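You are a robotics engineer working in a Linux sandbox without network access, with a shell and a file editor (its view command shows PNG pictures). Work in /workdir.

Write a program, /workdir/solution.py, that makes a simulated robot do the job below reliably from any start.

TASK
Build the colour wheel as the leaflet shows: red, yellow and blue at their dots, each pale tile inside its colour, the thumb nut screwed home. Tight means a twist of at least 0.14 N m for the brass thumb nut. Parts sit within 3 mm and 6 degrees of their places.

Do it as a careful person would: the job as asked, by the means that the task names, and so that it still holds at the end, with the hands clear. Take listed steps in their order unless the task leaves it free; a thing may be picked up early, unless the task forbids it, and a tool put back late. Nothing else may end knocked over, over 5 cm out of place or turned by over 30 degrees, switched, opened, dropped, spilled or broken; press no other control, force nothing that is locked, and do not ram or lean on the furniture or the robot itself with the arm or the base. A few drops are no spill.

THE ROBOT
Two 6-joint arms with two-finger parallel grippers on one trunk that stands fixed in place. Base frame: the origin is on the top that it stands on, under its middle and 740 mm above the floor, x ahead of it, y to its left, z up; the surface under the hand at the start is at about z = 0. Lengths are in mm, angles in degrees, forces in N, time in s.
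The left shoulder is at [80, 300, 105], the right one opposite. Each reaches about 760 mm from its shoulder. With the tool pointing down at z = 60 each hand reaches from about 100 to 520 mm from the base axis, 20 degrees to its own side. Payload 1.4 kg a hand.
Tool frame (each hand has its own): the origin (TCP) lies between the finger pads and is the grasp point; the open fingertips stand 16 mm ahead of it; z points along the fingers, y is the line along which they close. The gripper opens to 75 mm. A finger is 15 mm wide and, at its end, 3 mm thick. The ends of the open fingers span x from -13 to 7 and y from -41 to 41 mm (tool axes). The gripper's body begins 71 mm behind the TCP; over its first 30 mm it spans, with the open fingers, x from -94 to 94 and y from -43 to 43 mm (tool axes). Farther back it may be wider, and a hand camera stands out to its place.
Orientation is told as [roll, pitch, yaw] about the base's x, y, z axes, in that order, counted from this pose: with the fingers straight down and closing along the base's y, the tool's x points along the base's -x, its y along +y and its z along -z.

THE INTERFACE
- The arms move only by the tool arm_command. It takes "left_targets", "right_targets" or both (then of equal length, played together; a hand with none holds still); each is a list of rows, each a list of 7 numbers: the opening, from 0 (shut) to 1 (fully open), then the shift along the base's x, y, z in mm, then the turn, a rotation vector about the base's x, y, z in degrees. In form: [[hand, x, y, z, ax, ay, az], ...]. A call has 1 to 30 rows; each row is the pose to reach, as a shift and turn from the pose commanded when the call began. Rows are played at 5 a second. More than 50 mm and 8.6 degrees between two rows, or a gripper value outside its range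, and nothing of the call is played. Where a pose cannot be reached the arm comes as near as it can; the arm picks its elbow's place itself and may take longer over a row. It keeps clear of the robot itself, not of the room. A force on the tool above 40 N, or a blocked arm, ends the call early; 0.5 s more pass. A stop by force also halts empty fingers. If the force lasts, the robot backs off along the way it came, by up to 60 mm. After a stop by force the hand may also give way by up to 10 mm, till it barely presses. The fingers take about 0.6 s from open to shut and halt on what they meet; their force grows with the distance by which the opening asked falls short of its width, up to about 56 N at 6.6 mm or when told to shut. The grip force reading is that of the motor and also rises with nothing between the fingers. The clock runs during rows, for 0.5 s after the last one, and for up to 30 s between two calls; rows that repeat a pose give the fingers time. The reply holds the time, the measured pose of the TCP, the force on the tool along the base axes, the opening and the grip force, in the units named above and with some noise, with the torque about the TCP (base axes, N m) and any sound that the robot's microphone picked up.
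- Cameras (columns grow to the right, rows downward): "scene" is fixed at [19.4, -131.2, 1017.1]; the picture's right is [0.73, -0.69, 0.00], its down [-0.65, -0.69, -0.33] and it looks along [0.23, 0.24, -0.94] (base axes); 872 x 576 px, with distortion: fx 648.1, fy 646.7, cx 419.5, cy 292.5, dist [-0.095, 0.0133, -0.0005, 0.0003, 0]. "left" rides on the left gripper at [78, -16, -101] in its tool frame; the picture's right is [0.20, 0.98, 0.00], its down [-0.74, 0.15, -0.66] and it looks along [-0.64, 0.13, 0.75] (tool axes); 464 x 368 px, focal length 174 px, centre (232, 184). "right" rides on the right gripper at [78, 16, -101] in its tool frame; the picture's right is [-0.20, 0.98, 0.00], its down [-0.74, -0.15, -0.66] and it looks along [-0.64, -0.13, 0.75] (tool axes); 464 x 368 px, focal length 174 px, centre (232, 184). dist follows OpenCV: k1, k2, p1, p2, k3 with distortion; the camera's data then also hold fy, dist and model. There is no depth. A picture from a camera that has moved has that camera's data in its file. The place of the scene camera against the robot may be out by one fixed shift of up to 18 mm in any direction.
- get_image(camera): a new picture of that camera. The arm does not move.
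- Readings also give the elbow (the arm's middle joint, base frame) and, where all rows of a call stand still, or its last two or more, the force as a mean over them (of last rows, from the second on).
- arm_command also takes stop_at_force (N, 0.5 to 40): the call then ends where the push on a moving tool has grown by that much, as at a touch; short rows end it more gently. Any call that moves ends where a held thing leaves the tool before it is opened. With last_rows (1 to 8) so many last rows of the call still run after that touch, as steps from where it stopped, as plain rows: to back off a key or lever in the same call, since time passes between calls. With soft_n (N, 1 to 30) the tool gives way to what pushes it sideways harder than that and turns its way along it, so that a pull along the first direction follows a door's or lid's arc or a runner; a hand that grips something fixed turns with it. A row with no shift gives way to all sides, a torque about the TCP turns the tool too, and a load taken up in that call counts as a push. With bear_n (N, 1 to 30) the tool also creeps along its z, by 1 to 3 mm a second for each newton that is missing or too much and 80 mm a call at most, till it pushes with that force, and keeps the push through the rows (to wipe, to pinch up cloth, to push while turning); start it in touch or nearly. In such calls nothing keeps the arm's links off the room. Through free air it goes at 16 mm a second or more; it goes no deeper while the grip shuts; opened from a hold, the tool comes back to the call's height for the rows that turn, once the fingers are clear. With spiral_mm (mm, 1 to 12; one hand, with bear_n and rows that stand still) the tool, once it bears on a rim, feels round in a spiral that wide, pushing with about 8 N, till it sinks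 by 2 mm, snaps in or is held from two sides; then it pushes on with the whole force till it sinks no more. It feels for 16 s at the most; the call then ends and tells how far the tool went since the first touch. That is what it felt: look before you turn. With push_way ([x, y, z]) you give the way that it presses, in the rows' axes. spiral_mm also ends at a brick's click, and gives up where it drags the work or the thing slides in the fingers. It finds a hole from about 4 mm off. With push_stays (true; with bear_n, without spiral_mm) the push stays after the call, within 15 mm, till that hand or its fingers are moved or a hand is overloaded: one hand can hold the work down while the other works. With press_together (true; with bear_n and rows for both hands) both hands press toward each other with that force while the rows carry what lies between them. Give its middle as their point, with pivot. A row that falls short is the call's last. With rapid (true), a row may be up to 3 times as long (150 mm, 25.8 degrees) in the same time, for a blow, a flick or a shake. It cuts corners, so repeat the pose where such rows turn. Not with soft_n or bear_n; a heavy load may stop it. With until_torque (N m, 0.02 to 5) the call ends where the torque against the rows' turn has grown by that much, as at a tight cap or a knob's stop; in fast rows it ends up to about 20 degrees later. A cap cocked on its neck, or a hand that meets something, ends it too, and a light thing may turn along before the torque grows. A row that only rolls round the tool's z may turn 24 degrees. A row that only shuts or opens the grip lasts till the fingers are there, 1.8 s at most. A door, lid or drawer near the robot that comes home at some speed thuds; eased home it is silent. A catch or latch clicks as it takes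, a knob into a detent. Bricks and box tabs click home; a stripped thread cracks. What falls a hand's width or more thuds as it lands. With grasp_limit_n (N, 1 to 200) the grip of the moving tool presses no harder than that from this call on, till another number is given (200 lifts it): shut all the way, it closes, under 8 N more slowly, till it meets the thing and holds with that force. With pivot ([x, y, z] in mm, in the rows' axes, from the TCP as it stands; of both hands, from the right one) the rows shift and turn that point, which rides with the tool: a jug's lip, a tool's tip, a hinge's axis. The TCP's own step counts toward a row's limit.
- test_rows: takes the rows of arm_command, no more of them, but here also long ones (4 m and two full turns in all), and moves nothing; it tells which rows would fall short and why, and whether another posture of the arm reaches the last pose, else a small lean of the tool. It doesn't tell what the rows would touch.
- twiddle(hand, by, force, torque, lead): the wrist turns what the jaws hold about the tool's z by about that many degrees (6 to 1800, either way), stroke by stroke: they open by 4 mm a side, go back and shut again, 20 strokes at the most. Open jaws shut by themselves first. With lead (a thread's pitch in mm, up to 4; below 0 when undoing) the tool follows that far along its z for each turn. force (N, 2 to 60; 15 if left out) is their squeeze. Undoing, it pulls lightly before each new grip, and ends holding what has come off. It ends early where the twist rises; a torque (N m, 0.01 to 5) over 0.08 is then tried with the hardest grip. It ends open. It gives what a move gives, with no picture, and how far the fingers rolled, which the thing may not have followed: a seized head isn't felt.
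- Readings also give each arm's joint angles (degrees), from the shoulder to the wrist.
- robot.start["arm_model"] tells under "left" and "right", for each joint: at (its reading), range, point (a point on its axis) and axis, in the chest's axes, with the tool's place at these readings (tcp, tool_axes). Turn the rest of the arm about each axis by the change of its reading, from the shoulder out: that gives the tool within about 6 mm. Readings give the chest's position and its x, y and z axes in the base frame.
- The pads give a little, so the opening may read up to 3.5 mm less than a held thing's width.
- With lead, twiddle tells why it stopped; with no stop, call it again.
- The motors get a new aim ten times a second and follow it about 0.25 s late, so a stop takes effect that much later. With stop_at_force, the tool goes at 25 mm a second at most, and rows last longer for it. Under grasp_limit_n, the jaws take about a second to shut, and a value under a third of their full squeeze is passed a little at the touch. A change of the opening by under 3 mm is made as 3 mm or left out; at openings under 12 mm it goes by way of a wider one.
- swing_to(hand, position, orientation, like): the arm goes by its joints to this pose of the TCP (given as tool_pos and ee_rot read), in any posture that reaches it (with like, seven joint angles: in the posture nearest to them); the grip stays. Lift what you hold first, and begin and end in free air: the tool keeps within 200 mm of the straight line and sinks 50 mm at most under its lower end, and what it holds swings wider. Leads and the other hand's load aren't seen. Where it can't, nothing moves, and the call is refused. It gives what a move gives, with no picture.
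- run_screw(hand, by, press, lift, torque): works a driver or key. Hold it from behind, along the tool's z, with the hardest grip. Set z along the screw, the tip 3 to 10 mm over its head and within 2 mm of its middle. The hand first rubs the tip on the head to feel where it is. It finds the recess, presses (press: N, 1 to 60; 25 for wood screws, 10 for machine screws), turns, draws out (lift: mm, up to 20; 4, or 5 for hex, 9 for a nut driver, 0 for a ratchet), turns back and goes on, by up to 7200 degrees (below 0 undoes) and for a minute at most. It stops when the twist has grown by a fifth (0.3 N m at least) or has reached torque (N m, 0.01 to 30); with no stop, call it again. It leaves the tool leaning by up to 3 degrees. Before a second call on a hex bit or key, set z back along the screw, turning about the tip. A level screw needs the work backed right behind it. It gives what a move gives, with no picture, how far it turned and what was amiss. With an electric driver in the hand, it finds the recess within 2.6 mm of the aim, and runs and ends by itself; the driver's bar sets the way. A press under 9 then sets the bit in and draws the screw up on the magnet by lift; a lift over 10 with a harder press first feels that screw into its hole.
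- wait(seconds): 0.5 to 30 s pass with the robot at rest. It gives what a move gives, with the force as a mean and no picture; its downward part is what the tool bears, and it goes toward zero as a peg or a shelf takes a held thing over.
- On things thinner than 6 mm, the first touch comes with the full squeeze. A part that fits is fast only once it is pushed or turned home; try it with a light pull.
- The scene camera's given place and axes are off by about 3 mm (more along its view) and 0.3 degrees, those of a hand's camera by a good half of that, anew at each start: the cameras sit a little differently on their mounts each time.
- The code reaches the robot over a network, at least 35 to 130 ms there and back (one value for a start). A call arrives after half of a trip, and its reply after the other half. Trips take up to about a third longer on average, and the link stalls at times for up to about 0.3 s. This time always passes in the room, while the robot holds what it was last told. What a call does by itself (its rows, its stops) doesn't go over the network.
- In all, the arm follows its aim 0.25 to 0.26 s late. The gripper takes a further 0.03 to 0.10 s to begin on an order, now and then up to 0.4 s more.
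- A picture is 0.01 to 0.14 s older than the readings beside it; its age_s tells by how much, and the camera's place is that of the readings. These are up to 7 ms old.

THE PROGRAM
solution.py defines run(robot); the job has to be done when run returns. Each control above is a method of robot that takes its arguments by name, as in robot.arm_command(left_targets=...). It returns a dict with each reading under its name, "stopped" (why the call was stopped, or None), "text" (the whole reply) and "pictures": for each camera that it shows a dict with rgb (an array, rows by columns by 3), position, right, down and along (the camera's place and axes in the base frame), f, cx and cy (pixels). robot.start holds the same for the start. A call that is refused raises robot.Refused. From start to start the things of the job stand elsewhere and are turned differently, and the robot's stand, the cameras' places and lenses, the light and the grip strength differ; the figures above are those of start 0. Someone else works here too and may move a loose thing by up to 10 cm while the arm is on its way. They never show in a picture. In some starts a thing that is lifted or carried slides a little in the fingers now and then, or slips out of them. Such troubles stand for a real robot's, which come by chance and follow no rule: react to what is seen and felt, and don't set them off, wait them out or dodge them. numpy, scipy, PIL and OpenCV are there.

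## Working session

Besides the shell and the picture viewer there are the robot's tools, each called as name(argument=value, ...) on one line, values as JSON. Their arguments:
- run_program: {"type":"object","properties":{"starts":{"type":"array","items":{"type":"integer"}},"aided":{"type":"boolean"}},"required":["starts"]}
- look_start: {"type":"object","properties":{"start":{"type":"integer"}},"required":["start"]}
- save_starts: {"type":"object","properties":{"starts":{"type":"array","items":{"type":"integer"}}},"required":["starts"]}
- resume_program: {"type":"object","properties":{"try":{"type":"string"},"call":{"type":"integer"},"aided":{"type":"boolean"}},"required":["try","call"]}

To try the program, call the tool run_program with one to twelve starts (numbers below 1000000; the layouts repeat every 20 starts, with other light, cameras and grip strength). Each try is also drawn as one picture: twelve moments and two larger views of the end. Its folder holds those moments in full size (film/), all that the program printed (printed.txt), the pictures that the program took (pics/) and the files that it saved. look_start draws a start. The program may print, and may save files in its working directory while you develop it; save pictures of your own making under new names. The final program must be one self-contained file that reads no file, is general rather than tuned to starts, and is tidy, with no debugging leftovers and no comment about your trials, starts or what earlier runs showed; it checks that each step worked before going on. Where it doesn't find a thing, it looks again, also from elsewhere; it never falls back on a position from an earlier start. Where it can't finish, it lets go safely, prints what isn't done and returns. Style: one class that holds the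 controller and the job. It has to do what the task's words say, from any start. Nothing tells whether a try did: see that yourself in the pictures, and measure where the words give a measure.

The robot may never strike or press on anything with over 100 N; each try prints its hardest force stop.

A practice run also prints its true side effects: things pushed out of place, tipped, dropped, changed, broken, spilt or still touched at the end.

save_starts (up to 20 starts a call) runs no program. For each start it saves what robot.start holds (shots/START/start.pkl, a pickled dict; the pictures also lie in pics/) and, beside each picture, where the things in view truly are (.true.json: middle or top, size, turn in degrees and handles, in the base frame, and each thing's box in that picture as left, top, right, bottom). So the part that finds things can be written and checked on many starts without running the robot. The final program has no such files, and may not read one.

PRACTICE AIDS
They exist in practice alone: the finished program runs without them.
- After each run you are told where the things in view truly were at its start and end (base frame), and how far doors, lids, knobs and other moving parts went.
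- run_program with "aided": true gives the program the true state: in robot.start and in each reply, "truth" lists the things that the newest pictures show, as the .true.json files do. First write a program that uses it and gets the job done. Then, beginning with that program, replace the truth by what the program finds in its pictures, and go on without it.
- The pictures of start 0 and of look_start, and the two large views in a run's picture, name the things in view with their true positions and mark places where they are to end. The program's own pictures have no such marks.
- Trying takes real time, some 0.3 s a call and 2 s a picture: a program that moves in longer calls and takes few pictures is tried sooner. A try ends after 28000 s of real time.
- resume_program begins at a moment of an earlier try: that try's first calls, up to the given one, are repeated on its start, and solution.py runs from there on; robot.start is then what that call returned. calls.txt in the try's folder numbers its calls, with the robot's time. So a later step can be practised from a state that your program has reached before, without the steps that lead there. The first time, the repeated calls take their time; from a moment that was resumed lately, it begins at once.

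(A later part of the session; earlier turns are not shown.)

```bash
cd /workdir; mkdir -p src; cat > src/a_head.py <<'EOF'
"""Build the colour wheel: twelve tiles, then spacer, pointer and thumb nut, in the leaflet's order.

The arms' readings are degrees off and their joints stick, so each arm is first calibrated against
the board's white lattice. Parts are found by fitting their edges in the hand cameras' pictures, and
a held part is lined up with its place in one and the same picture. Lengths in mm, angles in radians
unless a name or call says otherwise; a pose is a 4 x 4 matrix.
"""
from types import SimpleNamespace

import cv2
import numpy as np
from scipy.optimize import least_squares
from scipy.spatial.transform import Rotation

DEG = np.pi / 180
DOWN = np.diag([-1.0, 1.0, -1.0, 1.0])      # the tool with its fingers straight down
JOINTS = [0, 1, 3, 4, 5, 6]                 # the readings that belong to real joints
DITHER = np.array([0.7, 1.2, -1.2, 0.9, 0.7, 0.9]) * DEG    # just beyond each joint's friction
TIP = 16.0                                  # fingertips ahead of the TCP
FINGER = np.array([[5, 0, 16], [-6, 0, 16], [5, 3, 16], [-6, 3, 16], [10, 0, -58], [10, 23, -58],
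                   [-62, 0, -58], [-62, 23, -58], [10, 0, -72], [10, 24, -72]], float)

TRAY_Z, POCKET_Z, LATTICE_Z, POST_Z = 4.0, 12.0, 22.0, 69.0
BOARD_RADIUS, DOT_RADIUS = 116.0, 107.0
# Direction of each colour's pocket from the red dot, and the tiles' hues, in degrees.
POCKETS = {"red": 0, "purple": 60, "blue": 120, "green": 180, "yellow": 240, "orange": 300}
HUES = {"red": 358, "orange": 24, "yellow": 54, "green": 132, "blue": 216, "purple": 275}
TILE_ORDER = ["blue", "yellow", "red", "purple", "green", "orange"]


# ---------------------------------------------------------------------------------------- geometry

def pose_of(shift=(0, 0, 0), turn=(0, 0, 0)):
    """The pose with this translation and rotation vector."""
    pose = np.eye(4)
    pose[:3, :3] = cv2.Rodrigues(np.array(turn, float))[0]
    pose[:3, 3] = shift
    return pose


def level_pose(x, y, z, yaw):
    return pose_of((x, y, z), (0, 0, yaw))


def inverse(pose):
    result = np.eye(4)
    result[:3, :3] = pose[:3, :3].T
    result[:3, 3] = -pose[:3, :3].T @ pose[:3, 3]
    return result


def turn_of(pose):
    return Rotation.from_matrix(pose[:3, :3]).as_rotvec()


def offset_of(pose):
    """Translation and rotation vector as six numbers."""
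    return np.r_[pose[:3, 3], turn_of(pose)]


def yaw_of(pose):
    return np.arctan2(pose[1, 0] - pose[0, 1], pose[0, 0] + pose[1, 1])


def tilt_of(pose):
    return np.arccos(np.clip(abs(pose[2, 2]), 0, 1))


def levelled(pose, z):
    return level_pose(pose[0, 3], pose[1, 3], z, yaw_of(pose))


def moved(pose, shift=(0, 0, 0), turn=(0, 0, 0)):
    """The pose turned about its own origin and shifted, both in base axes."""
    result = pose_of(turn=turn) @ pose
    result[:3, 3] = pose[:3, 3] + shift
    return result


def at_height(pose, z):
    return moved(pose, (0, 0, z - pose[2, 3]))


def carry(pose, points):
    return points @ pose[:3, :3].T + pose[:3, 3]


def gap(a, b):
    """Horizontal distance between two poses."""
    return np.hypot(*(a[:2, 3] - b[:2, 3]))


def wrap(angle, period=2 * np.pi):
    return (angle + period / 2) % period - period / 2


def axes_pose(axes, position):
    u, _, v = np.linalg.svd(np.array(axes, float).T)
    pose = np.eye(4)
    pose[:3, :3] = u @ v
    pose[:3, 3] = position
    return pose


def read_tool(reply, side):
    turn = Rotation.from_euler("xyz", reply[side + "_ee_rot"], degrees=True).as_rotvec()
    return pose_of(reply[side + "_tool_pos"], turn) @ DOWN


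def read_camera(picture):
    return axes_pose([picture["right"], picture["down"], picture["along"]], picture["position"])


# ------------------------------------------------------------------------------- shapes of the parts

def fan(first, last, count):
    angles = np.linspace(first, last, count)
    return np.c_[np.cos(angles), np.sin(angles)]


def circle(count):
    return fan(0, 2 * np.pi * (1 - 1 / count), count)


def raised(points, z):
    return np.c_[points, np.full(len(points), float(z))]


def along(normals):
    """Directions of an outline with these outward normals."""
    return raised(np.c_[-normals[:, 1], normals[:, 0]], 0)


def sector_outline(inner, outer, inset, spacing):
    """Points and outward normals of a sixth of a ring, centred on the x axis."""
    points, normals = [], []
    for radius, sign in ((outer, 1), (inner, -1)):
        half = np.pi / 6 - np.arcsin((inset + 1.8) / radius)
        rays = fan(-half, half, int(2 * half * radius / spacing) + 2)
        points.append(rays * radius)
        normals.append(rays * sign)
    for sign in (1, -1):
        ray, normal = np.array([0.75 ** 0.5, sign * 0.5]), np.array([-0.5, sign * 0.75 ** 0.5])
        radii = np.linspace(inner + 1.8, outer - 1.8, int((outer - inner) / spacing))
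        points.append(radii[:, None] * ray - inset * normal)
        normals.append(np.tile(normal, (len(radii), 1)))
    return np.vstack(points), np.vstack(normals)


def blade_outline():
    x = np.linspace(16, 70, 16)
    points = np.c_[x, 9.5 - x / 9]
    normals = np.tile(np.array([1, 9]) / np.hypot(1, 9), (len(x), 1))
    flips = [(1, 1), (1, -1), (-1, 1), (-1, -1)]
    return np.vstack([points * f for f in flips]), np.vstack([normals * f for f in flips])


def make_shape(radius, foot, top, hole, grip_z, period, outline=None, plate=None, seat_radius=0.0):
    """An upright cylinder (knob, hub or body) and perhaps a flat plate; the origin is under the cylinder."""
    points, normals = outline or (circle(24) * radius, circle(24))
    points = points - (seat_radius, 0)
    return SimpleNamespace(radius=radius, foot=foot, top=top, hole=hole, grip_z=grip_z, period=period,
                           points=points, normals=normals, plate=plate, seat_radius=seat_radius,
                           face=plate[1] if plate else top, span=np.linalg.norm(points, axis=1).max() + 2)


LARGE = make_shape(6.6, 10, 27, 0, 28.5, 2 * np.pi, sector_outline(58.7, 97.3, 2.7, 2.6), (0, 10), 78.0)
SMALL = make_shape(6.6, 10, 27, 0, 28.5, 2 * np.pi, sector_outline(22.7, 53.3, 2.7, 1.8), (0, 10), 38.0)
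SPACER = make_shape(11.9, 0, 24, 4.4, 25.0, 0)
POINTER = make_shape(13.0, 0, 14, 5.3, 19.0, np.pi, blade_outline(), (1.5, 8.4))
NUT = make_shape(13.7, 0, 14, 4.2, 19.0, 0)


def part_edges(shape, eye):
    """Points and directions of the edges that show from an eye given in the part's frame."""
    points, directions = [], []

    def add(xy, normals, z, shown):
        points.append(raised(xy[shown], z))
        directions.append(along(normals[shown]))

    def facing(xy, normals):
        return ((eye[:2] - xy) * normals).sum(1) > 0.22 * eye[2]

    if shape.plate:
        xy, normals = shape.points, shape.normals
        for z, shown in ((shape.plate[1], True), (shape.plate[0], facing(xy, normals))):
            sight = (eye[:2] - xy) * (shape.top - z) / (eye[2] - z)
            nearest = np.clip(-(xy * sight).sum(1) / ((sight ** 2).sum(1) + 1e-9), 0, 1)
            clear = np.linalg.norm(xy + nearest[:, None] * sight, axis=1) > shape.radius + 2
            add(xy, normals, z, shown & clear)
    rays = circle(int(shape.radius * 3))
    add(rays * shape.radius, rays, shape.top, slice(None))
    if shape.hole:
        add(circle(16) * shape.hole, circle(16), shape.top, slice(None))
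    if shape is not POINTER:
        add(rays * shape.radius, rays, shape.foot, facing(rays * shape.radius, rays))
        if np.hypot(*eye[:2]) > 0.3 * eye[2]:
            heights = np.arange(shape.foot + 2, shape.top - 1, 2.5)
            flank = np.arccos(min(1, shape.radius / np.hypot(*eye[:2])))
            for angle in np.arctan2(eye[1], eye[0]) + np.array([flank, -flank]):
                points.append(np.c_[np.tile(fan(angle, angle, 1) * shape.radius, (len(heights), 1)), heights])
                directions.append(np.tile([0, 0, 1.0], (len(heights), 1)))
    return np.vstack(points), np.vstack(directions)


def board_edges():
    """Edges of the white lattice and its dots, at z = 0, each running with the white on its left."""
    points, normals = [circle(200) * BOARD_RADIUS], [circle(200)]
    for colour, angle in POCKETS.items():
        turn = level_pose(0, 0, 0, angle * DEG)[:2, :2].T
        for inner, outer in ((58, 98), (22, 54)):
            xy, out = sector_outline(inner, outer, 2, 3.5)
            points.append(xy @ turn)
            normals.append(-out @ turn)
        if angle % 120 == 0:
            points.append((circle(14) * 6.5 + (DOT_RADIUS, 0)) @ turn)
            normals.append(-circle(14) @ turn)
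    return raised(np.vstack(points), 0), along(np.vstack(normals))


BOARD_EDGES = board_edges()


# ------------------------------------------------------------------------------------------ pictures

def project(view, points):
    """Pixels of points given in the base frame; points behind the camera land outside the picture."""
    local = (points - view.pose[:3, 3]) @ view.pose[:3, :3]
    pixels = view.f * local[..., :2] / np.maximum(local[..., 2:], 1) + view.centre
    return np.where(local[..., 2:] > 1, np.clip(pixels, -4000, 4000), -4000.0)


def sample(image, pixels, outside=0):
    pixels = np.atleast_2d(pixels).astype(np.float32)
    grid = pixels.reshape(len(pixels), -1, 2)
    values = cv2.remap(image, grid, None, cv2.INTER_LINEAR, borderMode=cv2.BORDER_CONSTANT,
                       borderValue=(outside,) * 4)
    return values.reshape(pixels.shape[:-1] + image.shape[2:])


def cover(mask, pixels, margin):
    """Mark the convex hull of these pixels, and a margin round it."""
    hull = cv2.convexHull(np.round(pixels).astype(np.int32))
    cv2.fillConvexPoly(mask, hull, 1)
    cv2.polylines(mask, [hull], True, 1, 2 * margin + 1)


def top_view(view, centre, half, z, scale):
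    """The picture laid onto a level plane (rows along x, columns along y), where it's valid, and the grid."""
    steps = np.arange(-half, half, 1 / scale)
    x, y = np.meshgrid(centre[0] + steps, centre[1] + steps, indexing="ij")
    grid = np.stack([x, y, np.full_like(x, z)], -1)
    pixels = project(view, grid)
    return sample(view.image, pixels), sample(view.hidden, pixels, 1) == 0, grid


def peaks(score, count, radius, least):
    """Indices of the highest local maxima."""
    tops = (score == cv2.dilate(score, np.ones((2 * radius + 1,) * 2))) & (score > least)
    places = np.argwhere(tops)
    return [tuple(p) for p in places[np.argsort(-score[tops])[:count]]]


def seek_edges(view, hidden, points, directions, reach, white):
    """Look across each model edge for one in the picture: where it should be, its normal, how far off it is."""
    pixels = project(view, points)
    usable = sample(hidden, pixels, 1) == 0
    points, pixels = points[usable], pixels[usable]
    if len(points) == 0:
        return points, pixels, pixels, np.zeros(0)
    run = project(view, points + 0.3 * directions[usable]) - pixels
    run /= np.linalg.norm(run, axis=1, keepdims=True) + 1e-9
    normals = np.c_[-run[:, 1], run[:, 0]]
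    steps = np.arange(-np.ceil(2 * reach) - 2, np.ceil(2 * reach) + 3) / 2
    line = pixels[:, None] + normals[:, None] * steps[:, None]
    profile = sum(sample(view.image, line + side * run[:, None]) for side in (-1, 0, 1)) / 3
    if white:
        slope = profile[:, :-2].min(2) - profile[:, 2:].min(2)
    else:
        slope = np.linalg.norm(profile[:, :-2] - profile[:, 2:], axis=2)
    slope *= sample(hidden, line[:, 1:-1], 1) == 0
    before, middle, after, steps = slope[:, :-2], slope[:, 1:-1], slope[:, 2:], steps[2:-2]
    strength = np.where((middle >= before) & (middle >= after) & (middle > 5), middle, 0)
    worth = np.sqrt(strength) if white else np.minimum(strength, 30)
    best = np.argmax(worth * np.exp(-0.5 * (steps / reach) ** 2), axis=1)
    a, b, c, found = (values[np.arange(len(best)), best] for values in (before, middle, after, strength))
    offsets = steps[best] + 0.25 * (a - c) / np.minimum(a - 2 * b + c, -1e-6)
    return points, pixels, normals, np.where(found > 0, offsets, np.nan)


def fit_edges(view, shape, pose, sigma, reaches=(4, 2.5, 1.5, 1.5), hidden=None, prior=None):
    """Refine the pose of a part (or of the board, without a shape) until its edges lie on the picture's.

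    sigma is the spread (mm, degrees; in the thing's own axes) round the prior, which is the given pose
    unless named. The result tells how many edge points were in sight and which share of them matched.
    """
    hidden = view.hidden if hidden is None else hidden
    from_prior = inverse(pose if prior is None else prior)
    firmness = np.diag(1 / (np.array(sigma, float) * [1, 1, 1, DEG, DEG, DEG]) ** 2)
    information, share, count = firmness, 0.0, 0
    for reach in reaches:
        local, directions = part_edges(shape, carry(inverse(pose), view.pose[:3, 3])) if shape else BOARD_EDGES
        points, pixels, normals, offsets = seek_edges(view, hidden, carry(pose, local),
                                                      directions @ pose[:3, :3].T, reach, shape is None)
        count, found = len(points), np.isfinite(offsets)
        if found.sum() < 8:
            return SimpleNamespace(pose=pose, share=0.0, count=count, information=firmness)
        points, normals, offsets = points[found], normals[found], offsets[found]
        seen = carry(inverse(view.pose), points)
        pull = np.c_[normals, -(normals * seen[:, :2]).sum(1) / seen[:, 2]] * view.f / seen[:, 2:]
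        pull = pull @ view.pose[:3, :3].T @ pose[:3, :3]
        jacobian = np.c_[pull, np.cross(carry(inverse(pose), points), pull)]
        so_far, step = offset_of(from_prior @ pose), np.zeros(6)
        for width in reach * np.array([1, 0.6, 0.4, 0.3, 0.3]):
            weights = 1 / (1 + ((offsets - jacobian @ step) / width) ** 2) / (0.4 * reach) ** 2
            information = jacobian.T @ (jacobian * weights[:, None]) + firmness
            step = np.linalg.solve(information, jacobian.T @ (weights * offsets) - firmness @ so_far)
        pose = pose @ pose_of(step[:3], step[3:])
        share = (abs(offsets - jacobian @ step) < 0.7).sum() / count
    return SimpleNamespace(pose=pose, share=share, count=count, information=information)


def colour_of(view, shape, pose):
    """Hue (degrees), saturation and brightness (0 to 1) of a part's upper face."""
    if shape.plate:
        xy = shape.points - shape.normals * (1.0 if shape is POINTER else 3.0)
    else:
        xy = shape.normals * (shape.radius + shape.hole) / 2
    pixels = project(view, carry(pose, raised(xy, shape.face)))
    shown = sample(view.hidden, pixels, 1) == 0
    if not shown.any():
        return np.zeros(3)
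    rgb = np.median(sample(view.image, pixels[shown]), axis=0) / 255
    return cv2.cvtColor(rgb.astype(np.float32).reshape(1, 1, 3), cv2.COLOR_RGB2HSV).ravel()


def spot_parts(view, shape, floor, centre, half, count):
    """Things of this shape lying on a floor near the centre, the best matches first."""
    scale = 0.7
    image, valid, grid = top_view(view, centre, half + shape.span, floor + shape.face, scale)
    dx, dy = (cv2.Sobel(image, cv2.CV_32F, *order) / 8 for order in ((0, 1), (1, 0)))
    weight = cv2.erode(valid.astype(np.uint8), np.ones((3, 3))) / ((dx ** 2 + dy ** 2).sum(2) + 40)
    fields = [cv2.GaussianBlur((field.sum(2) * weight).astype(np.float32), (0, 0), 0.9)
              for field in (dx ** 2 - dy ** 2, 2 * dx * dy)]
    points, normals = shape.points, shape.normals
    if shape.hole:
        points, normals = np.vstack([points, circle(8) * shape.hole]), np.vstack([normals, circle(8)])
    middle = int(shape.span * scale) + 1
    yaws = np.arange(0, shape.period - 1e-6, 3.5 / shape.span) if shape.period else [0.0]
    best, best_yaw = np.zeros(valid.shape, np.float32), np.zeros(valid.shape)
    for yaw in yaws:
        turn = level_pose(0, 0, 0, yaw)[:2, :2].T
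        cells = tuple(np.round(points @ turn * scale).astype(int).T + middle)
        doubled = 2 * (np.arctan2(normals[:, 1], normals[:, 0]) + yaw)
        score = 0
        for field, wave in zip(fields, (np.cos, np.sin)):
            kernel = np.zeros((2 * middle + 1,) * 2, np.float32)
            np.add.at(kernel, cells, wave(doubled) / len(points))
            score = score + cv2.filter2D(field, -1, kernel, borderType=cv2.BORDER_CONSTANT)
        best_yaw[score > best] = yaw
        best = np.maximum(best, score)
    fits = []
    for cell in peaks(best, count, 2, 0.2):
        away = np.r_[grid[cell][:2] - view.pose[:2, 3], 0] / (view.pose[2, 3] - floor)
        for slide in (0, 5):
            start = level_pose(*(np.r_[grid[cell][:2], floor] + slide * away), best_yaw[cell])
            fits.append(fit_edges(view, shape, start, (20, 20, 1.5, 0.7, 0.7, 20), (3, 2, 1.5)))
    found = []
    for fit in sorted(fits, key=lambda fit: -fit.share):
        if fit.share > 0.45 and fit.count > 30 and all(gap(fit.pose, other.pose) > 18 for other in found):
            fit.colour = colour_of(view, shape, fit.pose)
            found.append(fit)
    return found


def turn_to_dots(view, pose):
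    """The board's pose turned in sixths till its x axis points at the red dot, and how clear that is."""
    rays = raised(circle(6) * DOT_RADIUS, 0)
    pixels = project(view, carry(pose, rays))
    beside = project(view, carry(pose @ level_pose(0, 0, 0, 8 * DEG), rays))
    shown = (sample(view.hidden, pixels, 1) == 0) & (sample(view.hidden, beside, 1) == 0)
    ratio = (sample(view.image, pixels) + 5) / (sample(view.image, beside) + 5)
    tints = np.array([[1, 0.3, 0.3], [1, 1, 1], [0.35, 0.5, 0.95], [1, 1, 1], [1, 0.95, 0.35], [1, 1, 1]])
    ratio /= ratio.max(1, keepdims=True)
    misfit = [(((np.roll(ratio, -k, 0) - tints) ** 2).sum(1) * np.roll(shown, -k)).sum() for k in range(6)]
    first, second = np.argsort(misfit)[:2]
    return pose @ level_pose(0, 0, 0, first * np.pi / 3), misfit[second] - misfit[first]


def spot_board(view, pivot, tilts):
    """Search a whole picture for the board, allowing for a hand that leans by these tilts about the pivot."""
    scale, trials = 0.4, []
    radii = np.hypot(*np.mgrid[-52:53, -52:53]) / scale
    rim, around = (radii > 99) & (radii < 115), (abs(radii - DOT_RADIUS) > 11) & (abs(radii - DOT_RADIUS) < 21)
    for tilt in tilts:
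        lean = pose_of(pivot, np.r_[tilt, 0]) @ pose_of(-pivot)
        leaning = SimpleNamespace(**{**vars(view), "pose": lean @ view.pose})
        image, valid, grid = top_view(leaning, pivot, 400, LATTICE_Z, scale)
        whiteness = image.min(2) / (image.max(2) + 30) * valid
        sums = [[cv2.filter2D(layer.astype(np.float32), -1, (band / band.sum()).astype(np.float32),
                              borderType=cv2.BORDER_CONSTANT) for layer in (whiteness, valid)]
                for band in (rim, around)]
        (inside, inside_seen), (outside, outside_seen) = sums
        score = (inside / (inside_seen + 1e-3) - outside / (outside_seen + 1e-3)) * np.sqrt(abs(inside_seen))
        score[np.minimum(inside_seen, outside_seen) < 0.25] = 0
        trials += [(score[cell], inverse(lean), grid[cell]) for cell in peaks(score, 2, 8, 0.03)]
    spread = 0.7 if len(tilts) == 1 else 4
    sigma, fits = (30, 30, 4 * spread, spread, spread, 30), []
    for _, unlean, centre in sorted(trials, key=lambda trial: -trial[0])[:4]:
        for yaw in np.arange(0, 60, 10) * DEG:
            fits.append(fit_edges(view, None, unlean @ level_pose(*centre, yaw), sigma, (9, 6, 4, 2.5, 1.5)))
    best = max(fits, key=lambda fit: fit.share * fit.count, default=None)
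    if best is None or best.share < 0.5 or best.count < 150:
        return None
    pose, clarity = turn_to_dots(view, best.pose)
    return fit_edges(view, None, pose, sigma, (2, 1.5)) if clarity > 0.12 else None


def make_view(picture, pose, tool, opening):
    """A hand camera's picture with its true pose, and the pixels that the gripper hides."""
    image = cv2.GaussianBlur(np.asarray(picture["rgb"], np.float32), (0, 0), 0.6)
    view = SimpleNamespace(image=image, pose=pose, f=picture["f"],
                           centre=np.array([picture["cx"], picture["cy"]]) - 0.5,
                           hidden=np.ones(image.shape[:2], np.uint8))
    view.hidden[3:int(0.68 * len(image)), 3:-3] = 0
    for side in (1, -1):
        cover(view.hidden, project(view, carry(tool, (FINGER + (0, opening / 2, 0)) * (1, side, 1))), 3)
    return view
EOF
cat > tv.py <<'EOF'
import pickle,time,sys
exec(open('src/a_head.py').read())
np.set_printoptions(precision=2,suppress=True,linewidth=170)
R=pickle.load(open('tmp/cal.pkl','rb'))
tilts=[np.array([a,b])*DEG for a in (-4,0,4) for b in (-4,0,4)]
ims=[]
for sn,(o,tr) in R.items():
  for h in o:
    for i,(p,T,r) in enumerate(o[h]):
        p=dict(p,cx=232,cy=184); tool=read_tool(r,h); X=inverse(tool)@read_camera(p)
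        if i<3:
            v=make_view(p,read_camera(p),tool,r[h+'_width']); t=time.time(); f=spot_board(v,tool[:3,3],tilts)
            print(sn,h,i,'%.1fs'%(time.time()-t),f and (round(f.share,2),f.count,f.pose[:3,3],turn_of(f.pose)/DEG))
        if i in (3,8,13,18) and not (h=='left' and i==18) or i==25:
            T=moved(T,(0,0,8)); v=make_view(p,T,T@inverse(X),r[h+'_width']); im=p['rgb'].copy(); im[v.hidden>0]//=2; im[v.hidden>0,0]+=60
            for n,s in dict(L=LARGE,S=SMALL,T=SPACER,P=POINTER,N=NUT).items():
                t=time.time(); F=spot_parts(v,s,4,(T@inverse(X))[:2,3],150,12)
                if sn==6: print(sn,h,i,n,'%.1fs'%(time.time()-t),' | '.join('%.2f/%d (%d,%d,%.1f) h%d s%.2f v%.2f'%(f.share,f.count,*f.pose[:3,3],*f.colour) for f in F))
                for f in F:
                    if f.share>.6:
                        for u in project(v,carry(f.pose,part_edges(s,carry(inverse(f.pose),v.pose[:3,3]))[0])): cv2.circle(im,tuple(np.round(u).astype(int)),0,(0,255,255),-1)
            ims.append(im[:260])
cv2.imwrite('tmp/a.png',np.vstack([np.hstack(ims[k:k+3]) for k in (0,3,6)])[...,::-1])
EOF
python3 tv.py
```

```text
6 left 0 1.1s (np.float64(0.99), 740, array([266.6 ,  55.12,  21.21]), array([ 0.57,  1.85, -9.57]))
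6 left 1 1.0s (np.float64(0.99), 767, array([271.2 ,  54.17,  21.8 ]), array([ 0.87,  1.45, -9.77]))
6 left 2 1.1s (np.float64(0.98), 800, array([272.45,  50.89,  20.76]), array([ 0.83,  1.11, -9.77]))
6 left 3 L 0.8s 0.99/67 (215,383,5.0) h50 s0.63 v1.00 | 0.96/136 (309,379,4.3) h216 s0.56 v0.61 | 0.92/154 (404,382,2.3) h23 s0.73 v0.62
6 left 3 S 0.7s 0.94/122 (280,259,2.0) h282 s0.17 v0.93 | 0.92/127 (348,263,0.9) h109 s0.24 v0.96
6 left 3 T 0.1s 
6 left 3 P 0.8s 0.49/141 (448,393,4.8) h35 s0.46 v0.61
6 left 3 N 0.1s 
6 left 8 L 0.8s 0.88/120 (312,381,2.4) h217 s0.59 v0.76 | 0.87/143 (216,383,5.0) h54 s0.75 v1.00 | 0.62/154 (310,112,11.6) h33 s0.46 v0.75 | 0.49/150 (325,97,11.5) h35 s0.48 v0.79 | 0.46/100 (237,117,5.1) h34 s0.36 v0.56
6 left 8 S 0.7s 0.99/91 (213,262,3.5) h9 s0.29 v0.97 | 0.98/119 (280,260,3.7) h281 s0.17 v0.87 | 0.91/125 (348,264,3.1) h99 s0.27 v0.48
6 left 8 T 0.1s 0.92/84 (419,260,1.9) h31 s0.49 v0.73
6 left 8 P 0.8s 0.66/140 (449,271,5.5) h37 s0.46 v0.65 | 0.51/135 (474,265,4.1) h38 s0.40 v0.85 | 0.47/150 (462,284,3.1) h44 s0.37 v0.74
6 left 8 N 0.1s 0.74/85 (434,262,2.1) h31 s0.49 v0.74 | 0.50/80 (281,258,5.3) h18 s0.23 v0.75 | 0.46/85 (415,234,6.4) h39 s0.38 v0.82
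6 left 13 L 0.8s 1.00/59 (309,381,5.3) h220 s0.61 v0.68 | 0.94/149 (404,384,3.6) h25 s0.79 v0.94 | 0.66/131 (505,128,3.4) h42 s0.26 v0.79 | 0.51/138 (538,93,4.5) h29 s0.59 v0.74
6 left 13 S 0.7s 0.99/91 (347,266,3.2) h110 s0.23 v0.80 | 0.55/139 (517,117,5.0) h47 s0.72 v0.79
6 left 13 T 0.1s 0.93/80 (416,262,3.4) h31 s0.55 v0.67 | 0.62/66 (536,113,3.7) h28 s0.44 v0.58
6 left 13 P 0.6s 0.56/95 (461,191,4.4) h37 s0.45 v0.57
6 left 13 N 0.1s 0.71/80 (423,264,0.5) h31 s0.55 v0.67 | 0.48/60 (495,151,4.1) h124 s0.50 v0.43
6 left 25 L 0.6s 1.00/78 (404,383,2.8) h26 s0.76 v0.97 | 0.98/64 (215,384,5.2) h59 s0.62 v1.00 | 0.96/140 (309,381,3.0) h220 s0.56 v0.80 | 0.46/154 (470,159,3.4) h44 s0.16 v0.86
6 left 25 S 0.6s 0.99/94 (280,261,2.0) h279 s0.16 v0.97 | 0.98/110 (347,265,2.1) h105 s0.24 v0.94 | 0.46/126 (413,263,5.2) h38 s0.46 v0.73
6 left 25 T 0.1s 0.94/82 (416,262,2.3) h33 s0.51 v0.82 | 0.47/85 (489,171,3.6) h107 s0.41 v0.49 | 0.46/79 (345,273,3.7) h93 s0.24 v0.83
6 left 25 P 0.8s 0.59/150 (461,213,3.9) h33 s0.26 v0.71
6 left 25 N 0.1s 0.73/83 (424,259,1.4) h33 s0.51 v0.82 | 0.49/83 (405,262,4.8) h32 s0.58 v0.57 | 0.46/80 (346,258,3.5) h82 s0.24 v0.85
6 right 0 0.7s (np.float64(0.99), 726, array([261.42,  62.16,  27.33]), array([ 3.43,  0.28, -6.03]))
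6 right 1 0.7s (np.float64(1.0), 743, array([260.79,  62.2 ,  26.17]), array([ 3.76,  0.61, -5.9 ]))
6 right 2 0.7s (np.float64(0.99), 736, array([260.06,  63.12,  26.19]), array([ 3.92,  1.1 , -5.97]))
6 right 3 L 0.7s 0.96/142 (293,-190,3.6) h1 s0.70 v0.75 | 0.91/139 (389,-190,1.8) h290 s0.32 v0.27 | 0.64/50 (195,-193,3.8) h126 s0.42 v0.65 | 0.49/90 (300,-22,4.2) h34 s0.48 v0.79
6 right 3 S 0.5s 0.99/126 (262,-287,3.0) h30 s0.53 v0.86 | 0.95/110 (190,-288,3.6) h210 s0.24 v0.83 | 0.45/122 (390,-211,3.8) h287 s0.34 v0.26
6 right 3 T 0.1s 0.64/83 (245,-332,4.9) h75 s0.06 v0.21
6 right 3 P 0.7s 0.89/145 (247,-343,5.5) h42 s0.21 v0.24 | 0.46/140 (440,-226,3.7) h37 s0.42 v0.60
6 right 3 N 0.1s 0.76/84 (248,-350,-0.3) h78 s0.06 v0.21
6 right 8 L 0.7s 0.93/127 (293,-189,2.3) h2 s0.66 v0.88 | 0.76/75 (194,-192,3.5) h125 s0.38 v0.73
6 right 8 S 0.6s 0.96/102 (261,-286,3.6) h30 s0.52 v0.89 | 0.96/91 (190,-287,4.8) h208 s0.23 v0.90 | 0.92/116 (332,-284,3.2) h50 s0.40 v0.58
6 right 8 T 0.1s 0.73/81 (244,-340,3.8) h68 s0.05 v0.22 | 0.51/84 (388,-321,4.5) h38 s0.56 v0.54 | 0.50/78 (256,-291,3.7) h33 s0.51 v0.73 | 0.45/82 (319,-285,3.3) h48 s0.42 v0.47
6 right 8 P 0.7s 0.85/139 (247,-345,4.4) h40 s0.21 v0.22 | 0.68/80 (442,-300,3.8) h36 s0.41 v0.79 | 0.46/70 (390,-139,3.8) h36 s0.48 v0.55
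6 right 8 N 0.1s 0.80/84 (394,-321,4.4) h40 s0.75 v0.54 | 0.75/81 (249,-347,-0.1) h63 s0.05 v0.22 | 0.52/79 (262,-293,1.9) h33 s0.50 v0.72 | 0.52/83 (328,-287,3.5) h49 s0.41 v0.44
6 right 13 L 0.7s 0.98/154 (291,-187,1.0) h2 s0.68 v0.82
6 right 13 S 0.7s 1.00/84 (260,-284,3.4) h32 s0.45 v0.94 | 0.99/91 (189,-286,4.1) h205 s0.19 v0.93 | 0.52/124 (390,-319,3.2) h39 s0.70 v0.50
6 right 13 T 0.1s 0.77/78 (241,-342,5.4) h77 s0.05 v0.23 | 0.61/84 (377,-320,4.7) h41 s0.73 v0.54
6 right 13 P 0.7s 0.88/118 (245,-343,6.0) h36 s0.28 v0.22
6 right 13 N 0.1s 0.84/85 (392,-320,3.6) h41 s0.73 v0.54 | 0.68/78 (248,-344,0.4) h79 s0.05 v0.23
6 right 18 L 0.7s 0.97/146 (386,-188,-0.0) h273 s0.46 v0.67 | 0.47/157 (396,-219,1.5) h306 s0.30 v0.55
6 right 18 S 0.6s 0.96/91 (330,-283,3.8) h59 s0.24 v1.00 | 0.47/132 (470,-145,4.7) h47 s0.12 v0.88
6 right 18 T 0.1s 0.65/78 (387,-318,7.5) h41 s0.80 v0.47
6 right 18 P 0.7s 0.49/90 (438,-271,4.0) h36 s0.45 v0.57
6 right 18 N 0.1s 0.79/78 (394,-320,3.0) h41 s0.80 v0.47
13 left 0 0.9s (np.float64(0.99), 747, array([341.11, -15.49,  19.65]), array([-2.25, -2.03, -1.24]))
13 left 1 1.0s (np.float64(1.0), 717, array([338.45, -15.65,  20.32]), array([-2.78, -1.78, -1.28]))
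13 left 2 1.0s (np.float64(0.98), 771, array([339.36, -16.39,  22.38]), array([-3.01, -1.75, -1.27]))
13 right 0 0.8s (np.float64(0.99), 736, array([341.73,   9.01,  22.43]), array([ 1.98, -1.03, -1.7 ]))
13 right 1 0.8s (np.float64(0.99), 737, array([340.39,  10.15,  22.99]), array([ 2.42, -0.83, -1.62]))
13 right 2 0.8s (np.float64(0.98), 770, array([340.52,  11.34,  24.19]), array([ 2.63, -0.87, -1.6 ]))
```

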